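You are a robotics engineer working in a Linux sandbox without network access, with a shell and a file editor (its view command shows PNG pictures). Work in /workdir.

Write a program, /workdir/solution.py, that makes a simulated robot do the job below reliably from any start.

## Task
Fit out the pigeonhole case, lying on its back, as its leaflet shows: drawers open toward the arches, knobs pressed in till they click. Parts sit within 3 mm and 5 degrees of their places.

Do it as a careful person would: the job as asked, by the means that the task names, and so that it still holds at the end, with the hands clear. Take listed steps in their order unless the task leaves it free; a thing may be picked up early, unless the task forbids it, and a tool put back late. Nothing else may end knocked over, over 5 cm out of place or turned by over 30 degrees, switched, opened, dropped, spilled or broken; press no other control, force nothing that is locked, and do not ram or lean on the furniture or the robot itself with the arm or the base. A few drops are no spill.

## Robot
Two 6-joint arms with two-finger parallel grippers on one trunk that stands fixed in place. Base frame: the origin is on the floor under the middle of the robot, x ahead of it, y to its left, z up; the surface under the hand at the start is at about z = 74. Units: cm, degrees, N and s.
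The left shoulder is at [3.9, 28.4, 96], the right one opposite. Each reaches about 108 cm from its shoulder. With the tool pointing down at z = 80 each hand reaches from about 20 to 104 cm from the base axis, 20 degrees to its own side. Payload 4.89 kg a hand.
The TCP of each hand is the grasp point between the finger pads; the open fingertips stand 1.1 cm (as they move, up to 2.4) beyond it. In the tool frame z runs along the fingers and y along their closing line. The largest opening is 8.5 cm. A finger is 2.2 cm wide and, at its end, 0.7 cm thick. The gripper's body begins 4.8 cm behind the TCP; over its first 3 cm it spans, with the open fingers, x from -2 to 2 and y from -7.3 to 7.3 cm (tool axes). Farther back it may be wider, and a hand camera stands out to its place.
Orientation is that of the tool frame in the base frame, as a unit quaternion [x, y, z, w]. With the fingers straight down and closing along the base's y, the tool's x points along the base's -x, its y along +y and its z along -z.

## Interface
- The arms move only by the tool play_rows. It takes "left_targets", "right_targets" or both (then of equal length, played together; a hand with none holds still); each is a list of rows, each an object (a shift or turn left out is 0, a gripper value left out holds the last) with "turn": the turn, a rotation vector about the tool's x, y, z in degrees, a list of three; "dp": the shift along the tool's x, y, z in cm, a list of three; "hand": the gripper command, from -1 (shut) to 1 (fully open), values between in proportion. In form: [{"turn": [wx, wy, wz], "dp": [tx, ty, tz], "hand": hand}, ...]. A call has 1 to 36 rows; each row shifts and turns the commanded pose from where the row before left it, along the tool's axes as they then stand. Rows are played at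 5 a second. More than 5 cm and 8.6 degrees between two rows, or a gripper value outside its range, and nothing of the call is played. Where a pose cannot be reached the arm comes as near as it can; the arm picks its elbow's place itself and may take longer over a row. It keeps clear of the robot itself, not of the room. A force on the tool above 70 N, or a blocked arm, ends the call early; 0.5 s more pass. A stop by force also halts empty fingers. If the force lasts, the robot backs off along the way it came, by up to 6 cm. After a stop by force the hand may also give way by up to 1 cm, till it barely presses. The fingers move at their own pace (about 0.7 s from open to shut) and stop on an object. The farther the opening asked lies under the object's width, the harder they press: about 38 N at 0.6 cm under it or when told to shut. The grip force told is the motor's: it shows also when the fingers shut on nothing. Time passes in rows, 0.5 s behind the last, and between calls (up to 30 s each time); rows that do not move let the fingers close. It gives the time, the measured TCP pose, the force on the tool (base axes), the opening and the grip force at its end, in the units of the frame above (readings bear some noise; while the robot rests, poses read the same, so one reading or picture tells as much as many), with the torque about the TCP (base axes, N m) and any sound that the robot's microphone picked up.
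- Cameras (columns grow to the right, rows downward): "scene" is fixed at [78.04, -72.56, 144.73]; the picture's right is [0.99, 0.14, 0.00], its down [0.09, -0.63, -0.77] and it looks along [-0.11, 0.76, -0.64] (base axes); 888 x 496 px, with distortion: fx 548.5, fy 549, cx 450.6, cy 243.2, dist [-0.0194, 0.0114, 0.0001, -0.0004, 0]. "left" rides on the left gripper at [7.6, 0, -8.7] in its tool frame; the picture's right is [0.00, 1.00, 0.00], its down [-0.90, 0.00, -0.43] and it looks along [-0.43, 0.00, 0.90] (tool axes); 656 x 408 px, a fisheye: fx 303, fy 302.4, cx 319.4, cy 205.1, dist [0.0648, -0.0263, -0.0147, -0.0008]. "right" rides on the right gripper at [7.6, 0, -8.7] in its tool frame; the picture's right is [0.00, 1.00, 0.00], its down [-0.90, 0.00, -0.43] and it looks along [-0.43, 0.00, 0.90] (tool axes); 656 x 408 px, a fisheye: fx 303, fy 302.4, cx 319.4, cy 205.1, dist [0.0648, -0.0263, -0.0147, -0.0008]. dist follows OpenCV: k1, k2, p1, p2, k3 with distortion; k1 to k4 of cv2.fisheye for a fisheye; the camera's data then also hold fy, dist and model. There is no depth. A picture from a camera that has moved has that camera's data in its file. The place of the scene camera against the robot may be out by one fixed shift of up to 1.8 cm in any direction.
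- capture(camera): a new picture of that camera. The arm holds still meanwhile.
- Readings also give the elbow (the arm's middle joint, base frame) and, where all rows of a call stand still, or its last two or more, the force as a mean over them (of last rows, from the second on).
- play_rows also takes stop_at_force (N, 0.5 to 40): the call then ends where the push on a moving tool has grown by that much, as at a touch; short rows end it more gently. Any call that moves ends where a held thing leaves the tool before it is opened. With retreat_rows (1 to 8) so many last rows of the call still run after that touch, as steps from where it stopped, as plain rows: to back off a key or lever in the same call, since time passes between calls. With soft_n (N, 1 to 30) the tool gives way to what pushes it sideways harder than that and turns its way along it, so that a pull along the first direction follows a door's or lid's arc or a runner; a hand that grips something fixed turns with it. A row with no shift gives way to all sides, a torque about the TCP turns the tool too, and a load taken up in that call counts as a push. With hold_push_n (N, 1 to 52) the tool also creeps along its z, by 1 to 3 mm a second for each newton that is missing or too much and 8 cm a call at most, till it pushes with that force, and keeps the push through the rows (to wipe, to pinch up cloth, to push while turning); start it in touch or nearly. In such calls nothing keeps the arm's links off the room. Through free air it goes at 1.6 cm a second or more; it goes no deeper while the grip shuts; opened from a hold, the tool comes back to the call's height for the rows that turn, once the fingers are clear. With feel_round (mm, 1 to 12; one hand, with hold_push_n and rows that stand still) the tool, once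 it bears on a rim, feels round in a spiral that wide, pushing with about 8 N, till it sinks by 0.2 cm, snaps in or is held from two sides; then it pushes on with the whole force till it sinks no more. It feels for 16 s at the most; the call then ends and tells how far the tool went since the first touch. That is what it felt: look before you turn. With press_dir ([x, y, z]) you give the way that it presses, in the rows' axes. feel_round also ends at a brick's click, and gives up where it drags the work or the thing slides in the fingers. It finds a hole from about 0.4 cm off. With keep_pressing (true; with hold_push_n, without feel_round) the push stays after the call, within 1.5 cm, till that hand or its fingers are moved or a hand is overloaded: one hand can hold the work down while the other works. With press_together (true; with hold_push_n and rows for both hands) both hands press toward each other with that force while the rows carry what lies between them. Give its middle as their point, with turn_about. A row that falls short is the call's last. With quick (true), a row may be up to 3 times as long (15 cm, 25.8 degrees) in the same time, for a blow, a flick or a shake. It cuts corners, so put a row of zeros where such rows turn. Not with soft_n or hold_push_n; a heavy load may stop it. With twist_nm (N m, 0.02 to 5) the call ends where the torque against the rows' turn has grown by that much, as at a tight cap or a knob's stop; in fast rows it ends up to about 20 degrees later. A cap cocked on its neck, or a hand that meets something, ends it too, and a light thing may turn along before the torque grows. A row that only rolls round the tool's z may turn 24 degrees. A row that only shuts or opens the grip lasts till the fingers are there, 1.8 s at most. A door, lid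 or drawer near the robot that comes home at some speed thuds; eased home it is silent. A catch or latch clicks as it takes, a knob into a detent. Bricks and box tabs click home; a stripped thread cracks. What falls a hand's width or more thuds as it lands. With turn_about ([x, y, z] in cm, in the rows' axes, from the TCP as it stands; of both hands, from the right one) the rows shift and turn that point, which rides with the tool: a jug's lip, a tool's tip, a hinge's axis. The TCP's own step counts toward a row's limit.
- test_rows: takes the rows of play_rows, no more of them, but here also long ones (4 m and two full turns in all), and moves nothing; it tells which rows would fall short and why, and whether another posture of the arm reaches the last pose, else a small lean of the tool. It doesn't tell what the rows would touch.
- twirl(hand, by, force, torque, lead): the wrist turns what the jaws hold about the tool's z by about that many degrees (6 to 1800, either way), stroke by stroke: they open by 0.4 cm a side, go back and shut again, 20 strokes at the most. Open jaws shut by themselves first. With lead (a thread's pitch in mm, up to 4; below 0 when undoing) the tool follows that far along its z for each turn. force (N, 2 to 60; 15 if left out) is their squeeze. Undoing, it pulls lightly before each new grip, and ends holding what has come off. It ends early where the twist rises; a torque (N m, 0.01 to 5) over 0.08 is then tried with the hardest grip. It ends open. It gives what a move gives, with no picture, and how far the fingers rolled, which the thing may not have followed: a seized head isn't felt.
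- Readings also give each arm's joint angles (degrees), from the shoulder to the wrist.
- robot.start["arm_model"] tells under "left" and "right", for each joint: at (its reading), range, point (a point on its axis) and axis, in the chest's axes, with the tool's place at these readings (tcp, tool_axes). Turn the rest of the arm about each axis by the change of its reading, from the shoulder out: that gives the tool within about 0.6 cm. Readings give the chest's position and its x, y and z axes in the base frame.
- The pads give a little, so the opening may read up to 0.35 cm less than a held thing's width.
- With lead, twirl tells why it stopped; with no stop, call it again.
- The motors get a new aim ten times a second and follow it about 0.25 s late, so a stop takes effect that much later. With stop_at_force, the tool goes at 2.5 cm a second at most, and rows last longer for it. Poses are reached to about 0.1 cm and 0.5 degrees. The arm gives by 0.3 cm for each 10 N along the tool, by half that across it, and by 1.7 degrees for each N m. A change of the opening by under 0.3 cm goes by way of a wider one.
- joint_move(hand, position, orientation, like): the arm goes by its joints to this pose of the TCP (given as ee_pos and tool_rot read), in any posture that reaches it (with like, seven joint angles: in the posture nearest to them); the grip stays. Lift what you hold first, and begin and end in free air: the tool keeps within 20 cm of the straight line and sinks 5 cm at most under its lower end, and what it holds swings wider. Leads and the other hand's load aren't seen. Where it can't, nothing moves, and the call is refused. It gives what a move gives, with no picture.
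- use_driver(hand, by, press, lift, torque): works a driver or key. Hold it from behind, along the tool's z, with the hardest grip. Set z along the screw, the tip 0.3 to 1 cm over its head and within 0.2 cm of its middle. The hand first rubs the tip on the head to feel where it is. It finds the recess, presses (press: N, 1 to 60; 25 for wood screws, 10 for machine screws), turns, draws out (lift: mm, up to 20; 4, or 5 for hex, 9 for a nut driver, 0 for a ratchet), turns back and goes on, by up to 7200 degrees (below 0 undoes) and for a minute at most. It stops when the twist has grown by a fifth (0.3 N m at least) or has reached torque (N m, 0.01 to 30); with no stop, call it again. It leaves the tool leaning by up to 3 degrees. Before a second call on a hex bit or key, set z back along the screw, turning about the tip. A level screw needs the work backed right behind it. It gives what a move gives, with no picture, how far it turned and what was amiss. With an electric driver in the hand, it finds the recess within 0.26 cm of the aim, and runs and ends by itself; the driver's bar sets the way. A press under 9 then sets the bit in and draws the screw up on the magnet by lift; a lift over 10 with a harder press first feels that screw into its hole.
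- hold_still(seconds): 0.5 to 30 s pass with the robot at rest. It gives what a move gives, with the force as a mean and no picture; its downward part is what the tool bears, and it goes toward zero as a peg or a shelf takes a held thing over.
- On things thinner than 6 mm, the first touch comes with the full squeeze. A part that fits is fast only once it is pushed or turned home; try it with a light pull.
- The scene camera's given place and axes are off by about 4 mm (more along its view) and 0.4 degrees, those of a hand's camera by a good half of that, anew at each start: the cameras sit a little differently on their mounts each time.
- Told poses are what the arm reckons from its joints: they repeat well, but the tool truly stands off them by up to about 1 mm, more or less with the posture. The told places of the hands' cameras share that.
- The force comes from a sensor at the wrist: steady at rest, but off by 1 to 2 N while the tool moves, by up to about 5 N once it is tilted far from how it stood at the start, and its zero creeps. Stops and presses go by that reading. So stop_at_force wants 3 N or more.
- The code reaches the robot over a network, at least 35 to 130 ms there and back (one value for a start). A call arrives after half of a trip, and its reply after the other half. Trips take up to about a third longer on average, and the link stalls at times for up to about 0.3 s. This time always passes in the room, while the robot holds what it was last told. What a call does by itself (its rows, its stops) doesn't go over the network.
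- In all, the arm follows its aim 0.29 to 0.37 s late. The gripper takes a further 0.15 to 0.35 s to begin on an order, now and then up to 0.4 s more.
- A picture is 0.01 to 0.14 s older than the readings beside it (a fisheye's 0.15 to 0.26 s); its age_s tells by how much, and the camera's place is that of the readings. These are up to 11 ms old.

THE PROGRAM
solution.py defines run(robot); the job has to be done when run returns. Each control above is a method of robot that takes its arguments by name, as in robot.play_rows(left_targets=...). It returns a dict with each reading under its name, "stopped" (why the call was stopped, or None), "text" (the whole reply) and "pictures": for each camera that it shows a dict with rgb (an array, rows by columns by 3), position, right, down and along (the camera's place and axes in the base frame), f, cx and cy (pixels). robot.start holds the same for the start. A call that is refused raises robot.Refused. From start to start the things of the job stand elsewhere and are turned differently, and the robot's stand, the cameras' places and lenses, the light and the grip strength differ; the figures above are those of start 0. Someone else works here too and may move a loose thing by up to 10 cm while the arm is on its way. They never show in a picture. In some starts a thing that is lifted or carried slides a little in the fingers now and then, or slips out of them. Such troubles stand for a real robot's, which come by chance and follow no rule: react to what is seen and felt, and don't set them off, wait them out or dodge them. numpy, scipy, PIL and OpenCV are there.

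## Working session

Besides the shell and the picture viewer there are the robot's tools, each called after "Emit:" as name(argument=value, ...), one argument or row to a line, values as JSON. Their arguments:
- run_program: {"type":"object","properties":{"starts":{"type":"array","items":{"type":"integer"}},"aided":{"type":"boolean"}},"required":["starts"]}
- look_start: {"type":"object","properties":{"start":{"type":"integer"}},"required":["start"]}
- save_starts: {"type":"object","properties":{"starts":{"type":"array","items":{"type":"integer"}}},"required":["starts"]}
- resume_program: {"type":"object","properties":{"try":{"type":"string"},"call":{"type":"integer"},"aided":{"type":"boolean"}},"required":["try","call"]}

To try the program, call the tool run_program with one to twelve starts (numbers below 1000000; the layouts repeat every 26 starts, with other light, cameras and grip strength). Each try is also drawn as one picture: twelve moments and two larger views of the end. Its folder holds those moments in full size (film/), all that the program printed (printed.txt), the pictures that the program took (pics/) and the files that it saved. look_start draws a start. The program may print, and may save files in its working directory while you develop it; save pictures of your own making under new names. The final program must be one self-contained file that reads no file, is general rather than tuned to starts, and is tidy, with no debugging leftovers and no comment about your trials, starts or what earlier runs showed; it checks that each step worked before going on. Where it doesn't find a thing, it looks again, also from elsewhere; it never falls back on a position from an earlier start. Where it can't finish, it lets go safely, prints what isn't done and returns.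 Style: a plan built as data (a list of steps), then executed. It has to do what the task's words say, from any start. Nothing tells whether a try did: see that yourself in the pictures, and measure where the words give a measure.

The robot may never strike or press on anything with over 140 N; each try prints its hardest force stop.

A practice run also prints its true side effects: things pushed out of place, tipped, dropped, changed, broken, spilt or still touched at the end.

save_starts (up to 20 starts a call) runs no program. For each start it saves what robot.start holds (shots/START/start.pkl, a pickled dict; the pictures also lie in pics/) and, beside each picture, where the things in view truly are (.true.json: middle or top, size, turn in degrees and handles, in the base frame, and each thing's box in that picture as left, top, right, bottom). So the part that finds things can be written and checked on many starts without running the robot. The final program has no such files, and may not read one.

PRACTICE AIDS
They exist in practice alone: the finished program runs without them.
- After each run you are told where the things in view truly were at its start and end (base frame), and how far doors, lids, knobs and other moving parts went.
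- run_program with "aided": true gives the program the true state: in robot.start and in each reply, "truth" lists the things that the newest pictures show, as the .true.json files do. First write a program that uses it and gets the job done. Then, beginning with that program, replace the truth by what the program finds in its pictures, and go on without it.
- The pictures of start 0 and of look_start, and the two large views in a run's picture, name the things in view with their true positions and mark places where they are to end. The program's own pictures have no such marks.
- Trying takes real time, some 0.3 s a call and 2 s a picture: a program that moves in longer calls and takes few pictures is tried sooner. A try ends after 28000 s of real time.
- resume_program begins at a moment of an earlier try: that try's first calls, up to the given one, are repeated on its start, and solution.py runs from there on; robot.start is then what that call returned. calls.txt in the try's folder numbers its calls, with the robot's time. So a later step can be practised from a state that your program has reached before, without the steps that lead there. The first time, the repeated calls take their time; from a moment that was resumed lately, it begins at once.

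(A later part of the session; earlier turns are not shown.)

```bash
cd /workdir && cat src/80_fitter.py
```

```text
# -------------------------------------------------------------------- fitting the parts

# Ways to try a part that does not go in: along x, along y, and with its ends swung apart.
SHAKES = [(0, 0, 1), (0, 0, -1), (0, 1, 0), (0, -1, 0), (1, 0, 0), (-1, 0, 0), (0, 0, 0)]
NUDGES = [(0, 0, 0), (0, 0, 0), *SHAKES, (0, 1, 1), (0, -1, -1), (0, 1, -1), (0, -1, 1)]
HOVER = 1.3     # a part is aimed from this far over where it meets the case


def nudge(kind, way, size):
    x, y, swing = np.array(way) * size
    return shift(x, y) @ turn(z=np.degrees(swing / max(kind.length / 2, 4.5)))


class Fitter:
    """Works through the plan, one part at a time."""

    def __init__(self, bench):
        self.bench, self.finder, self.planner = bench, Finder(bench), Planner(bench)

    # ---- taking a part up and setting it down

    @staticmethod
    def just_over(part, grasp, opening):
        """The pose over a grasp, along the pads, at which the fingertips are clear of the part."""
        rise = UP - grasp[:3, 1] * grasp[2, 1]
        depth = highest(part.boxes) - lowest(grasp @ hand_boxes(round(opening, 1))[:2])
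        return shift(*rise / rise[2] * (depth + 1.1)) @ grasp

    def pick(self, move):
        """Looks at the part on the way down to it, grips it and lifts it."""
        bench, arm, part, grip = self.bench, move.arm, move.part, move.grip
        kind, others, views = part.kind, bench.boxes(part), []
        if kind is CORNICE and move.place is not None:
            for x in (-13, 13):
                views += bench.look_at(arm, moved(part.pose, (x, 0, 0)), TABLE + 18,
                                       heading(part.pose) + np.array([90, -90, 45, -45, 0, 180]))
        grasp = part.pose @ grip.swing @ move.hold
        bench.travel(arm, arm.lifted(self.just_over(part, grasp, grip.opening), grip.opening))
        arm.grip(grip.opening)
        for descend in (True, False):
            views.append(arm.look())
            pose, support = self.finder.measure(views, kind, part.pose, others, 6)
            near = fit(views[-1:], kind.shape, pose, (0.1, 0.1, 0.1, 0, 0, 0), others, (3,))[0]
            seen = agreement(views[-1], kind.shape, near, others)
            note("pick", support, seen, as_step(inverse(part.pose) @ pose))
            if support < 0.33 or seen < 0.25:
                raise Trouble(f"the {kind.name} is not where it was")
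            part.pose = pose
            grasp = pose @ grip.swing @ move.hold
            if descend:
                near = self.just_over(part, grasp, grip.opening)
                over = arm.lifted(near, grip.opening)
                arm.play(line(arm.pose, over) + line(over, near, 0.5) + line(near, grasp, 0.2),
                         stop_at_force=5)
                if distance(arm.pose, grasp) > 0.4:
                    raise Trouble(f"the fingers met something beside the {kind.name}")
        arm.settle(grasp)
        arm.grip(0)
        off = as_step(inverse(grasp) @ arm.pose) * (1, 0, 1, 0, 1, 0)
        self.check_held(move)
        view, spread = arm.look(), (0.07, 0.03, 0, kind is KNOB, 0, 0)
        pose, support = fit([view], kind.shape, view.hand @ inverse(move.hold @ as_pose(off)), spread,
                            others, pivot=grip.pivot)
        note("shut", arm.opening, off, support, as_step(move.hold @ as_pose(off) @ inverse(view.hand) @ pose))
        if support < 0.15:
            raise Trouble(f"the {kind.name} is not seen in the fingers")
        arm.load = Thing(kind, inverse(view.hand) @ pose)
        bench.things.remove(part)
        clear = shift(z=2.5) @ arm.pose
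        arm.play(line(arm.pose, clear, 0.5)
                 + line(clear, arm.lifted(clear, grip.opening, arm.load.boxes), 1.5))
        self.check_held(move)

    @staticmethod
    def holds(move):
        return abs(move.arm.opening + 0.05 - move.grip.width) < move.grip.slack

    def check_held(self, move):
        if not self.holds(move):
            raise Trouble(f"the {move.part.kind.name} is not in the fingers")

    def in_hand(self, move, view, doubtful):
        """Measures how the part sits in the fingers: it may have slid or swung round."""
        kind, pivot, others = move.part.kind, move.grip.pivot, self.bench.boxes()
        last, spread = view.hand @ move.arm.load.pose, (0.02, 0.03, 0.06, kind is KNOB, 1, 0)
        slides, pitches = [(0, z) for z in np.arange(0, min(move.grip.depth, 1.1), 0.25)], [0]
        if doubtful:
            slides += [(x, 0) for x in (-0.6, -0.3, 0.3, 0.6)]
            pitches += [-2.5, 2.5, -5, 5, -8, 8]
        tried = []
        for (x, z), pitch in itertools.product(slides, pitches):
            guess = shift(z=-z) @ last @ pivot @ shift(x) @ turn(y=pitch) @ inverse(pivot)
            pose = fit([view], kind.shape, guess, spread, others, (4, 3, 2), pivot=pivot)[0]
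            doubt = 0.15 * bool(x or z) + 0.015 * abs(pitch)
            tried.append((agreement(view, kind.shape, pose, others) - doubt, pose))
        _, pose = max(tried, key=lambda entry: entry[0])
        note("held", _, tried[0][0], as_step(inverse(last @ pivot) @ pose @ pivot))
        move.arm.load.pose = inverse(view.hand) @ pose

    def let_go(self, move):
        """Opens the fingers and raises them just over the part."""
        arm, part = move.arm, move.part
        part.pose, arm.load = arm.pose @ arm.load.pose, None
        self.bench.things.append(part)
        arm.grip(move.grip.opening)
        arm.move(shift(z=0.4) @ self.just_over(part, arm.pose, move.grip.opening), 1.0)

    def set_down(self, move, spot):
        """Puts the part on the table, or back into its rack."""
        arm, kind = move.arm, move.part.kind
        entry = 1.5 if kind.rack else 0.2
        over = shift(z=entry + HOVER) @ spot @ inverse(arm.load.pose)
        self.bench.travel(arm, arm.lifted(over, move.grip.opening, arm.load.boxes))
        self.check_held(move)
        arm.move(over, 0.5, stop_at_force=5)
        self.feel_in(arm, spot, entry, -0.3)
        self.check_held(move)
        self.let_go(move)
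        move.part.pose = spot

    # ---- putting it in

    def sight(self, view, place):
        """Measures the case anew, and the parts round a place; returns where the part belongs."""
        bench, case, kind = self.bench, self.bench.case, view.arm.load.kind
        blockers = stack(view.hand @ view.arm.load.boxes,
                         *[thing.boxes for thing in bench.things if thing.kind is KNOB])
        pose, support = fit([view], CASE.shape, case.pose, (0.15, 0.15, 0, 0, 0, 0.4), blockers)
        note("case", support, as_step(inverse(case.pose) @ pose))
        if support < 0.35:
            raise Trouble("the case is not where it was")
        bench.place_case(pose)
        home = case.pose @ place
        if kind is KNOB:
            front = case.pose @ shift(*place[:2, 3])
            pose, _ = fit([view], DRAWER_FRONT, front, (0.1, 0.1, 0, 0, 0, 0.5), blockers, (4, 3, 2))
            note("front", _, as_step(inverse(front) @ pose))
            return shift(*(pose - front)[:3, 3]) @ home
        if kind not in (SLAT, DRAWER, VALANCE):
            return home
        plays = np.zeros((2, 2))        # how the dividers on either side sit in their grooves
        for thing in bench.things:
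            aside = moved(inverse(home), thing.pose[:3, 3])[0]
            if thing.kind is DIVIDER and abs(aside) < 5:
                thing.pose, _ = fit([view], DIVIDER_EDGE, thing.pose, (0.05, 0.1, 0, 0, 0, 0.2),
                                    blockers, (4, 3, 2))
                x, y, _ = moved(inverse(case.pose), thing.pose[:3, 3])
                plays[int(aside > 0)] = np.clip((x - 8.2 * round(x / 8.2), y + 0.2), -0.12, 0.12)
                note("  divider", _, x, y)
        plays[:, 1] *= 1 if kind is SLAT else 0.5
        return home @ shift(*plays.mean(0)) @ turn(z=np.degrees((plays[1, 1] - plays[0, 1]) / 7.8))

    @staticmethod
    def feel_in(arm, home, entry, end):
        """Lowers the part from `entry` to `end` over its home, giving way where it is pushed.

        Where it stops short it is shaken a little.  Returns how high it has come to rest.
        """
        kind = arm.load.kind
        foot, aim = (pose @ shift(z=-kind.height) for pose in (arm.load.pose, home))
        start = shift(z=entry + 0.3) @ aim @ inverse(foot)
        arm.move(shift(z=max(0, arm.pose[2, 3] - start[2, 3])) @ start, 0.5)
        if arm.move(start, 0.1, stop_at_force=3.5):
            return (arm.pose @ foot - aim)[2, 3]
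        arm.settle(start, foot)
        arm.wait()
        free, touched, heights, shakes = arm.wrench, False, [], 0
        for _ in range(70):
            now = arm.pose @ foot
            height = now[2, 3] - aim[2, 3]
            force, twist, pivoting = arm.contact(free, now[:3, 3])
            guided = height < entry - 1
            firm, press = (6, force[2]) if guided else (3, max(force[2], pivoting / 5.5))
            note("   feel", as_step(inverse(aim) @ now), force, twist, pivoting)
            heights = heights + [height] if press > 0.6 * firm else []
            stalled = len(heights) > 2 and heights[-3] - height < 0.04
            far_in = height < max(end + 0.15, 0.15, entry - 3)
            if height < end + 0.05 or (stalled and (shakes > 1 or far_in)):
                break
            if stalled:
                note("   shake")
                shakes, heights = shakes + 1, []
                arm.step(*[now @ nudge(kind, way, 0.1 + 0.06 * shakes) @ inverse(foot)
                           for way in SHAKES for _ in range(2)])
                continue
            touched = touched or press > 1.5 or height < entry - 0.3
            if touched:
                push = np.r_[force[:2], 0.6 * twist / max(kind.length / 2, 6)]
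                give = 0.03 * (push - push.clip(-0.35, 0.35)).clip(-3, 3)
                goal = shift(*give[:2]) @ now @ nudge(kind, (0, 0, 1), give[2].clip(-0.04, 0.04))
            else:
                goal = now @ as_pose(0.7 * as_step(inverse(now) @ shift(z=height) @ aim))
            if guided and height > max(end, 0) + 0.9 and press < 4:
                goal = shift(z=-min(2.5, height - max(end, 0) - 0.3)) @ goal
                if arm.play(line(arm.pose, goal @ inverse(foot), 0.3) + [goal @ inverse(foot)] * 2,
                            stop_at_force=8):
                    return (arm.pose @ foot - aim)[2, 3]
            else:
                pace = 0.2 if height < entry - 0.35 and press < 1.2 else 0.03 * (firm + 0.5 - press)
                arm.step(shift(z=-np.clip(pace, -0.05, height - end)) @ goal @ inverse(foot))
        return height

    def insert(self, move):
        """Brings the part over its place, aims it by sight and feels it in."""
        bench, arm, kind = self.bench, move.arm, move.part.kind
        turned = turn(z=45 * round((heading(move.goal) - heading(bench.case.pose)) / 45))
        home, nudges = bench.case.pose @ move.place @ turned, iter(NUDGES)

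        def tool(height):
            return shift(z=height) @ home @ inverse(arm.load.pose)

        bench.travel(arm, arm.lifted(tool(kind.entry + 2.5), move.grip.opening, arm.load.boxes))
        for attempt in range(len(NUDGES) + 1):
            self.check_held(move)
            view = arm.look()
            self.in_hand(move, view, attempt > 1)
            home = self.sight(view, move.place) @ turned
            if not attempt:
                arm.move(tool(kind.entry + HOVER), 0.5, stop_at_force=6)
                continue
            arm.clicked, way = False, next(nudges)
            end, deep = move.proud or -0.3, 0.33
            if kind.flush:      # it is in once the fingertips are down on the rim
                end = RIM - lowest(tool(0) @ hand_boxes(move.grip.width)[:2])
                deep = end + 0.16
            height = self.feel_in(arm, home @ nudge(kind, way, 0.22), kind.entry, end)
            note("rest", way, end, height)
            if height < max(kind.entry - 3, deep) or arm.clicked:
                self.check_held(move)
                return home
            if height > kind.entry + 0.2:       # it hangs lower than was thought
                arm.load.pose, height = arm.load.pose @ shift(z=kind.entry - height), kind.entry
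                nudges = iter(NUDGES)
            arm.move(shift(z=kind.entry + HOVER - height) @ arm.pose, 0.4)
        raise Trouble(f"the {kind.name} does not go in")

    @staticmethod
    def click_in(arm):
        """Presses the knob harder and harder till it clicks."""
        for force in (8, 14, 22, 30):
            if arm.clicked:
                return
            arm.play([arm.pose] * 6, hold_push_n=force, press_dir=(-arm.pose[2, :3]).tolist())
            note("press", force, arm.pose[2, 3], arm.wrench)
        if not arm.clicked:
            raise Trouble("the knob does not click")

    @staticmethod
    def push_home(arm, kind, home):
        """Pushes a part down with the shut fingers; returns how far over its home they meet it."""
        arm.grip(0)
        corner = shift(1.1 * np.clip(-10 * arm.pose[2, 0], -1, 1), 0, fingertip(0))
        goal = shift(*moved(home, kind.thumb) - (arm.pose @ corner)[:3, 3]) @ arm.pose
        arm.move(shift(z=arm.pose[2, 3] - goal[2, 3]) @ goal)
        for size, force in ((0, 4), (0.15, 6), (0.3, 10), (0.45, 15))[:4 if kind.tall else 2]:
            if size:
                arm.step(*[shift(*home[:3, :2] @ way[:2] * size) @ arm.pose
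                           for way in SHAKES[2:] for _ in range(2)])
            arm.move(shift(z=goal[2, 3] - 0.45 - arm.pose[2, 3]) @ arm.pose, 0.15, stop_at_force=force)
            height = arm.pose[2, 3] - goal[2, 3]
            note("push", height, arm.wrench)
            if height < 0.2:
                break
        arm.move(shift(z=3) @ arm.pose, 1.5)
        return height

    def in_sight(self, arm, part):
        """Whether a picture shows the part where it has been put; else one from elsewhere."""
        bench = self.bench
        arm.move(arm.lifted(arm.pose, WIDE_OPEN), 1.5)
        arm.grip(WIDE_OPEN)
        for yaw in (None, 0, 90):
            views = [arm.look()] if yaw is None else bench.look_at(
                arm, part.pose[:3, 3], TABLE + 20, heading(bench.case.pose) + yaw + np.array([0, 180]))
            _, support = fit(views, part.kind.shape, part.pose, (0.1, 0.1, 0, 0, 0, 0.5),
                             bench.boxes(part), (4, 3, 2))
            note("in sight", yaw, support, as_step(inverse(part.pose) @ _))
            if support > 0.25:
                return True
        return False

    def fit_in(self, move):
        """Fits the part that is in the fingers, and checks by touch and sight that it is home."""
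        bench, arm, part, kind = self.bench, move.arm, move.part, move.part.kind
        home = self.insert(move)
        if kind is KNOB:
            self.click_in(arm)
        self.let_go(move)
        if slope(-arm.pose[:3, 2]) > 52:
            bench.travel(arm, shift(z=3) @ arm.pose @ turn(y=-40 * np.sign(arm.pose[2, 0])))
        height = 0.0 if kind is KNOB else self.push_home(arm, kind, home)
        part.pose = home if height < 0.25 else shift(z=height) @ home
        note("placed", height)
        if height < -0.3 or not self.in_sight(arm, part):
            raise Trouble(f"the {kind.name} is not in its place")
        part.fitted = height < 0.25     # one that has stuck is taken out and fitted again

    # ---- one step of the plan

    def withdraw(self, arm):
        arm.move(arm.lifted(arm.pose, arm.opening, arm.load.boxes if arm.load else stack()), 1.5)

    def look_again(self, part):
        """Forgets where a part was thought to be, and finds it anew."""
        self.bench.things = [thing for thing in self.bench.things if thing is not part]
        self.finder.seek(part.kind, np.r_[(part.pose @ part.kind.middle)[:2, 3], TABLE + 3])

    def carry_out(self, move):
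        self.bench.calibrate(move.arm)
        fallen = move.part.tilt > 2
        self.pick(move)
        if move.place is None:
            self.set_down(move, move.goal)
        else:
            self.fit_in(move)
        self.withdraw(move.arm)
        if fallen and move.place is None:
            self.look_again(move.part)

    def recover(self, move):
        """After a mishap: empties the hand, and finds again what may have moved."""
        arm, part = move.arm, move.part
        if arm.load and self.holds(move):
            self.withdraw(arm)
            self.set_down(move, self.planner.parking(move))
            self.withdraw(arm)
            self.bench.fit_case(self.bench.case.pose)
            return
        if arm.load:
            part.pose, arm.load = arm.pose @ arm.load.pose, None
        arm.grip(move.grip.opening)
        self.withdraw(arm)
        if not part.fitted:
            self.look_again(part)

    def work(self, kind, places):
        """Fits a part of this kind in each of the places, and strikes those off."""
        self.finder.take_stock(kind)
        failed = None
        for _ in range(3 * len(places) + 6):
            move = failed or self.planner.plan(kind, places)
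            note("recover" if failed else "move", kind.name, move.place is None or move.place[0, 3], move.arm.name, move.part.pose[:3, 3], move.part.tilt, move.grip, heading(move.hold), slope(-(move.part.pose @ move.hold)[:3, 2]), move.cost)
            try:
                (self.recover if failed else self.carry_out)(move)
                failed = None
            except Trouble as trouble:
                note("trouble", trouble)
                failed = move
                self.planner.shunned.append(move)
            if move.part.fitted:
                places[:] = [place for place in places if place is not move.place]
            if not places:
                return
        raise Trouble(f"too much went wrong with the {kind.name}")

    def stand_clear(self):
        """Lowers what is still held till it rests, lets go, and takes the hands away."""
        for arm in self.bench.arms:
            with contextlib.suppress(Trouble):
                if arm.load:
                    drop = lowest(arm.pose @ arm.load.boxes) - TABLE
                    arm.move(shift(z=-drop) @ arm.pose, 0.5, stop_at_force=4)
                    arm.grip(min(WIDE_OPEN, arm.opening + 1.4))
                    arm.load = None
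                self.withdraw(arm)
                if distance(arm.pose, arm.rest) > 2:
                    self.bench.travel(arm, arm.rest)


def run(robot):
    bench = Bench(robot)
    fitter = Fitter(bench)
    steps = [(kind, list(places)) for kind, places in PLAN]
    try:
        bench.explore()
        fitter.finder.take_stock(DIVIDER, SLAT, DRAWER, HOLDER, CORNICE, VALANCE, KNOB)
        for kind, places in steps:
            fitter.work(kind, places)
    except Trouble as trouble:
        print(f"Stopped: {trouble}.  Not fitted:",
              ", ".join(f"{len(places)} x {kind.name}" for kind, places in steps if places))
    fitter.stand_clear()
```

```bash
cd /workdir && cat src/70_finder.py src/30_view.py
```

```text
# ------------------------------------------------------------------- finding the parts

class Finder:
    """Finds the loose parts on the bench, and finds them again when they have moved."""

    def __init__(self, bench):
        self.bench = bench

    def missing(self, *kinds):
        return [kind for kind in kinds
                if sum(thing.kind is kind for thing in self.bench.things) < kind.count]

    def take_stock(self, *kinds):
        """Surveys the table afresh while parts of these kinds are unaccounted for."""
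        bench = self.bench
        for again in (False, True, True, True):
            if again and self.missing(*kinds):
                bench.views = []
                bench.survey()
            for kind in self.missing(*kinds):
                grid = Grid(bench.table, (-4, bench.length), (-4, TABLE_DEPTH), 0.2)
                if not kind.rack:
                    self.search(kind, bench.views, grid)
                elif kind not in bench.slots:
                    self.find_rack(kind, bench.views, grid)
                    continue
                if kind.tall and self.missing(kind):
                    self.rummage(kind, bench.views[:], bench.case.pose[:3, 3], 60)

    def seek(self, kind, spot):
        """Looks for a part round the spot where it was last, then all over the table."""
        bench = self.bench
        bench.views = []
        looks = [(yaw, 28, (0, 15, 30)) for yaw in (30, 150, 90, -90)]
        if kind.tall:
            looks += [(yaw, 19, (20, 5)) for yaw in (-150, -30, 30, 90, 150)]
        for yaw, height, leans in looks:
            yaw += heading(bench.table)
            for arm in bench.nearest(spot):
                if arm in bench.calibrated and bench.look_at(
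                        arm, spot + moved(turn(z=yaw), (-3, 0, 0)), TABLE + height,
                        yaw + np.array([0, 30, -30, 60, -60]), leans):
                    break
        if kind.tall:
            near = [part for part in bench.loose(kind) if np.hypot(*(part.pose[:3, 3] - spot)[:2]) < 18]
            self.rummage(kind, bench.views[:], spot, 25, near)
        else:
            self.search(kind, bench.views, Grid(shift(*spot[:2], TABLE), (-35, 35), (-35, 35), 0.2))
        self.take_stock(kind)

    def rummage(self, kind, views, spot, radius, near=()):
        """Finds a tall part however it has come to lie, and anew those `near` that it may have hit."""
        bench, size, foot = self.bench, kind.size, shift(z=-kind.height)
        bench.things = [thing for thing in bench.things if thing not in near]
        stayed = stack(*[part.pose @ foot @ turn(*lean * (size == size[:2].max())) @ inverse(foot)
                         @ kind.middle for part in near for lean in range(-8, 9)])
        middles = stack(stayed, boxes_on(find_rods(views, spot, radius, bench.boxes()), size))
        while self.missing(kind):
            known, tried = bench.boxes(), []
            solid = stack(*[thing.boxes for thing in bench.things if thing.kind.shape])
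            trust = 0.2 * (np.arange(len(middles)) < len(stayed))
            for k in np.argsort(-outlined(views, middles, size, known) - trust):
                pose = middles[k] @ inverse(kind.middle)
                if len(tried) < 10 and gaps(pose @ kind.boxes, solid).min() > -0.3 and all(
                        distance(middles[k], other @ kind.middle) > 0.4 for _, other in tried):
                    pose, support = self.either_way(views, kind, kind.flips(pose)[0], known)
                    lines = outlined(views, stack(pose @ kind.middle), size, known)[0]
                    tried.append((support + lines + trust[k], pose))
            score, pose = max(tried, key=lambda entry: entry[0], default=(0, None))
            note("rummage", np.sort([entry[0] for entry in tried])[::-1][:3], pose is not None and (pose[:3, 3], slope(pose[:3, 2])))
            if score < 0.9:
                return
            bench.things.append(Thing(kind, pose))
            if kind is DRAWER:
                self.front(bench.things[-1], views)

    def search(self, kind, views, grid):
        """Adds to the bench's things those of this kind that the views show."""
        bench, others, found = self.bench, self.bench.boxes(), []
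        looks = [(shift(z=kind.top), kind.top - 0.6 * (kind is KNOB), kind.shape, kind.period, 0),
                 *[(kind.resting(face), 0.7, *facts) for face, *facts in kind.fallen]]
        for rest, height, outline, period, doubt in looks:
            image = grid.slice(views, TABLE + height, kind.colour, 4, others)
            inside, outside = outline.pattern(0.25)
            yaws = np.arange(0, period, 50 / (5 + abs(inside).max() * 1.5))
            for score, pose in grid.match([(image, inside, 1), (image, outside, -1)], yaws, 1.4):
                if score >= kind.score and gaps(pose @ rest @ kind.boxes, others).min() > -0.4:
                    seeing = self.best_views(views, pose @ rest, others)
                    pose, support = self.either_way(seeing, kind, pose @ rest, others)
                    merit = score / kind.score + support - doubt - 0.5 * (len(seeing) < 2)
                    found.append((merit, support, pose))
                    note("cand", kind.name, len(seeing), score, support, pose[:3, 3], slope(pose[:3, 2]))
        for merit, support, pose in sorted(found, key=lambda entry: -entry[0]):
            if (merit > 1.75 and support > 0.45 and self.missing(kind)
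                    and gaps(pose @ kind.boxes, bench.boxes()).min() > -0.4):
                bench.things.append(Thing(kind, pose))
                if kind is DRAWER:
                    self.face(bench.things[-1], views)

    def find_rack(self, kind, views, grid):
        """Finds a rack by the whole row of parts that waits in it."""
        bench, others = self.bench, self.bench.boxes()
        tops = [rectangle(*2 * kind.size[:2], *slot) for slot in kind.slots]
        inside, outside = Prism(tops, 0).pattern(0.25)
        image = grid.slice(views, TABLE + kind.top, kind.colour, 4, others)
        for score, pose in grid.match([(image, inside, 1), (image, outside, -1)], range(0, 180, 2))[:3]:
            rack = Thing(Kind("rack", None, stack(block(*kind.rack, 1.9))), pose @ shift(z=1.9))
            slots = [pose @ shift(*slot, kind.top) for slot in kind.slots]
            row = [self.either_way(self.best_views(views, slot, others), kind, slot, stack(
                others, rack.boxes, *[other @ kind.boxes for other in slots if other is not slot]))
                for slot in slots]
            note("rack", kind.name, score, np.array([support for _, support in row]), pose[:3, 3])
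            if score > kind.score and min(support for _, support in row) > 0.45:
                bench.slots[kind] = [pose for pose, _ in row]
                bench.things += [rack, *[Thing(kind, pose) for pose, _ in row]]
                return

    def either_way(self, views, kind, pose, blockers):
        """Measures a part; one with two unlike ends is tried both ways round."""
        poses, middle = [pose], shift(*(pose @ kind.middle)[:3, 3])
        if kind is KNOB:
            poses.append(middle @ turn(z=180) @ inverse(middle) @ pose)
        elif kind in (DIVIDER, VALANCE):
            poses.append(pose @ turn(z=180))
        return max([self.measure(views, kind, pose, blockers, 4) for pose in poses],
                   key=lambda entry: entry[1])

    @staticmethod
    def measure(views, kind, pose, blockers, reach):
        """Fits a part's pose; it stands, and on the table, unless several views plainly say not."""
        reaches, middle = (reach, 4, 3, 2), inverse(pose) @ shift(*(pose @ kind.middle)[:3, 3])
        tilt = len(views) > 2
        free, best = fit(views, kind.shape, pose, (0.3, 0.3, 0.1, tilt, tilt, 4), blockers, reaches,
                         pivot=middle)
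        if slope(pose[:3, 2]) > 2.5:
            return free, best
        spread = np.array([0.3, 0.3, 0.1, 0, 0, 3 * (kind is not KNOB)])
        pose, support = fit(views, kind.shape, shift(*pose[:3, 3]) @ turn(z=heading(pose)), spread,
                            blockers, reaches)
        above = pose[2, 3] - TABLE - kind.top
        if above < (0.6 if kind.rack else 0.18):
            pose, support = fit(views, kind.shape, shift(z=-above) @ pose, spread * (1, 1, 0, 0, 0, 1),
                                blockers, (3, 2))
        return (free, best) if best > support + 0.12 and slope(free[:3, 2]) > 2.5 else (pose, support)

    @staticmethod
    def best_views(views, pose, blockers):
        point = pose[:3, 3]
        seeing = [view for view in views if view.shows(point[None], blockers)[0]]
        return sorted(seeing, key=lambda view: np.sum((view.eye - point) ** 2)
                      / (view.eye - point)[2])[:5]

    def front(self, drawer, views):
        """Turns a drawer's frame so that z points out of its front, which is the warmer wood."""
        band = level(walk(rectangle(7.1, 3.9), 0.4, 0.3)[0], -0.5)

        def warmth(pose):
            points, warm = moved(pose, np.r_[band, band * (0.6, 0.6, -0.1)]), [0]
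            for view in views:
                shown = view.shows(points, self.bench.boxes())
                warm.extend(sample(view.tones, view.project(points)[None])[0, shown, 0])
            return np.median(warm)

        drawer.pose = max(DRAWER.flips(drawer.pose), key=warmth)
        if drawer.tilt < 30:
            self.face(drawer, views)

    def face(self, drawer, views):
        """Turns a drawer's frame so that y points out of its open side.

        Into the open side the light falls from above, so it is darkest under the front.
        """
        bench, vote = self.bench, 0.0
        across, depths = np.mgrid[-2.7:2.7:7j, 1.3:7.9:12j].reshape(2, -1)
        for yaw in (None, -90, 90, -60, 120, -120, 60):
            if yaw is not None:
                way = drawer.pose @ turn(z=yaw)
                views = bench.look_at(bench.nearest(way[:3, 3])[0], moved(way, (-8, 0, -4)),
                                      TABLE + 18, [heading(way)], (0, 15))
            for view, side in itertools.product(views, (1, -1)):
                points = moved(drawer.pose, np.c_[across, 0 * across + 1.9 * side, -depths])
                facing = side * unit(view.eye - points.mean(0)) @ drawer.pose[:3, 1]
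                shown = view.shows(points, bench.boxes(drawer))
                if facing > 0.28 and shown.mean() > 0.6:
                    light = sample(view.tones, view.project(points)[None])[0, shown, 2]
                    vote += side * facing * (np.polyfit(depths[shown], light, 1)[0] - 0.015)
            if abs(vote) > 0.04:
                break
        drawer.pose = drawer.pose @ turn(z=180 * (vote < 0))


# ---------------------------------------------------------------------------- pictures

FLAT, FLAT_FOCAL = np.array([450, 300]), 300    # half the size of a straightened picture; its lens


class View:
    """A picture of a hand's camera, with the hand's pose at that moment."""

    def __init__(self, picture, arm):
        self.arm, self.hand, self.opening = arm, arm.pose, arm.opening
        self.focal = np.array([picture["f"], picture["fy"]])
        self.centre = np.array([picture["cx"], picture["cy"]])
        self.lens = np.array(picture["dist"], float)
        self.rgb = np.asarray(picture["rgb"])

    @staticmethod
    def told_pose(picture):
        pose = shift(*picture["position"])
        pose[:3, :3] = np.array([picture["right"], picture["down"], picture["along"]]).T
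        return pose

    @property
    def pose(self):
        return self.hand @ self.arm.mount

    @property
    def eye(self):
        return self.pose[:3, 3]

    def project(self, points):
        local = moved(inverse(self.pose), points)
        radius = np.hypot(local[..., 0], local[..., 1]) + 1e-9
        angle = np.minimum(np.arctan2(radius, local[..., 2]), 1.25)
        bent = angle * np.polyval([*self.lens[::-1], 1], angle ** 2)
        return local[..., :2] * (bent / radius)[..., None] * self.focal + self.centre

    def rays(self, pixels):
        """Unit directions, in the camera's frame, through the given pixels."""
        flat = (np.asarray(pixels, float) - self.centre) / self.focal
        bent = np.linalg.norm(flat, axis=-1, keepdims=True) + 1e-9
        table = np.linspace(0, 1.15, 200)
        angle = np.interp(bent, table * np.polyval([*self.lens[::-1], 1], table ** 2), table)
        return np.concatenate([flat / bent * np.sin(angle), np.cos(angle)], -1)

    def smooth(self):
        return cv2.GaussianBlur(self.rgb.astype(np.float32), (0, 0), 0.7)

    def usable(self):
        """1 where the picture shows the room, 0 on the gripper and outside the lens."""
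        height, width = self.rgb.shape[:2]
        pixels = np.mgrid[1.5:width:4, 1.5:height:4].T
        rays = self.rays(pixels.reshape(-1, 2))
        mount = self.arm.mount
        free = ~hidden(mount[:3, 3], moved(mount, 30 * rays), hand_boxes(round(self.opening, 1))[:9])
        free = (free & (rays[:, 2] > 0.53)).reshape(pixels.shape[:2]).astype(np.float32)
        return cv2.resize(cv2.erode(free, np.ones((3, 3))), (width, height))

    def shows(self, points, blockers):
        """Which of the points are in plain sight."""
        return ((sample(self.usable, self.project(points)[None])[0] > 0.99)
                & ~hidden(self.eye, points, blockers))

    def tones(self):
        """How warm, green and light each pixel is, against the table's blue."""
        red, green, blue = cv2.split(np.log(self.smooth + 4))
        tones = cv2.merge([red - blue, green - (red + blue) / 2, (red + green + blue) / 3])
        room = tones[::4, ::4][self.usable[::4, ::4] > 0.9]
        room = room[room[:, 2] > np.percentile(room[:, 2], 10)]
        tones -= np.median(room[room[:, 0] < np.percentile(room[:, 0], 6) + 0.08], axis=0)
        burnt = ramp(self.smooth[..., 0], 240, 252)     # there it is warmer than it looks
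        tones[..., 0] += burnt * np.maximum(0.4 - tones[..., 0], 0)
        return tones

    def strokes(self):
        """The straight edges of wood: the rays to their ends, and a flat picture of their numbers."""
        def rays(pixels):
            flat = (pixels - FLAT) / FLAT_FOCAL
            return unit(np.dstack([flat, np.ones(flat.shape[:2])])) @ self.pose[:3, :3].T

        pixels = self.project(self.eye + rays(np.mgrid[:2 * FLAT[0], :2 * FLAT[1]].T))
        usable = sample(self.usable, pixels) > 0.9
        warm = cv2.dilate(sample(self.tones[..., 0], pixels), np.ones((5, 5))) * usable
        ends = cv2.createLineSegmentDetector(quant=1.5).detect(sample(self.rgb[..., 0], pixels))[0]
        ends = ends.reshape(-1, 2, 2)
        lengths = np.linalg.norm(ends[:, 0] - ends[:, 1], axis=1)
        keep = (sample(warm, ends.mean(1)[None])[0] > 0.45) & (lengths > 12)
        ends, numbers = ends[keep][np.argsort(lengths[keep])], usable - np.int32(2)
        for number, (a, b) in enumerate(np.int32(16 * ends)):
            cv2.line(numbers, a, b, number, 3, shift=4)
        return rays(ends), numbers

    def planes(self):
        """The normals of the planes through the eye and each stroke."""
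        return unit(np.cross(*self.strokes[0].swapaxes(0, 1)))

    def drawn(self, points, ways):
        """Whether a stroke runs through each point in its direction, and whether it is in view."""
        local = moved(inverse(self.pose), points)
        flat = FLAT_FOCAL * local[..., :2] / np.maximum(local[..., 2:], 0.1) + FLAT
        x, y = np.moveaxis(np.rint(flat).clip(0, 2 * FLAT - 1).astype(int), -1, 0)
        number = self.strokes[1][y, x]
        if not len(self.planes):
            return number > 0, number > -2
        return (number >= 0) & (abs(np.sum(self.planes[number] * ways, -1)) < 0.07), number > -2


def sample(image, pixels):
    pixels = np.asarray(pixels, np.float32)
    return cv2.remap(image, pixels[..., 0], pixels[..., 1], cv2.INTER_LINEAR)


def ramp(values, low, high):
    return np.clip((values - low) / (high - low), 0, 1)


def table_top(warm, green, light):
    """For the table's colour, against the floor's and the wall's; wood may lie anywhere."""
    return np.interp(warm, [0.1, 0.2, 0.5, 0.7], [1, -1, -1, 0])


def orange(warm, green, light):
    return 2 * ramp(warm, 0.65, 0.85) * ramp(green, 0.04, 0.1) - 1


def lit_wood(warm, green, light):
    return np.clip(light + warm / 2, 0, 1.1) * ramp(warm, 0.15, 0.35)


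def walnut(warm, green, light):
    """1 for dark wood, -1 for the table and the mat, 0 for what else may stand before it."""
    wood = ramp(warm, 0.2, 0.36)
    return wood * ramp(green + 0.1 * np.maximum(light, -0.2), 0.035, 0.005) + wood - 1


def paper(warm, green, light):
    return 2 * ramp(light, 0.15, 0.35) * ramp(warm, 0.12, 0.2) * ramp(warm, 0.65, 0.5) - 1


class Grid:
    """A level raster in a frame of its own."""

    def __init__(self, frame, xs, ys, cell):
        self.frame, self.cell = frame, cell
        self.xy = np.mgrid[xs[0]:xs[1]:cell, ys[0]:ys[1]:cell].T
        self.shape = self.xy.shape[:2]

    def points(self, z):
        return moved(self.frame, np.dstack([self.xy, np.full(self.shape, z - self.frame[2, 3])]))

    def slice(self, views, z, colour, steep=4, blockers=stack()):
        """What the views together show of a colour at this height; steep looks count most."""
        points = self.points(z)
        coarse = points[1::3, 1::3]
        total, weights = np.zeros(self.shape, np.float32), 0.03
        for view in views:
            pixels = view.project(points)
            free = ~hidden(view.eye, coarse.reshape(-1, 3), blockers).reshape(coarse.shape[:2])
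            weight = (sample(view.usable, pixels) * unit(view.eye - points)[..., 2] ** steep
                      * cv2.resize(np.float32(free), self.shape[::-1]) ** 3)
            total += weight * colour(*cv2.split(sample(view.tones, pixels)))
            weights = weights + weight
        return (total / weights).astype(np.float32)

    def match(self, layers, yaws, apart=2.0):
        """The places where a pattern fits, best first, as (score, pose).

        Each layer is a slice, the pattern's points on it, and the weight of their mean.
        """
        best, best_yaw = np.full(self.shape, -9, np.float32), np.zeros(self.shape)
        for yaw in yaws:
            score = 0
            for image, points, weight in layers:
                cells = np.rint(points @ turn(z=-yaw)[:2, :2] / self.cell).astype(int)
                reach = abs(cells).max(0)
                kernel = np.zeros(2 * reach[::-1] + 1, np.float32)
                np.add.at(kernel, tuple((cells + reach).T[::-1]), weight / len(cells))
                score = score + cv2.filter2D(image, -1, kernel, borderType=cv2.BORDER_CONSTANT)
            best_yaw[score > best] = yaw
            best = np.maximum(best, score)
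        peaks = best >= cv2.dilate(best, np.ones((2 * int(apart / self.cell) + 1,) * 2))
        order = np.argsort(-best[peaks])[:24]
        return [(score, self.frame @ shift(*xy) @ turn(z=yaw)) for score, xy, yaw
                in zip(best[peaks][order], self.xy[peaks][order], best_yaw[peaks][order])]
```

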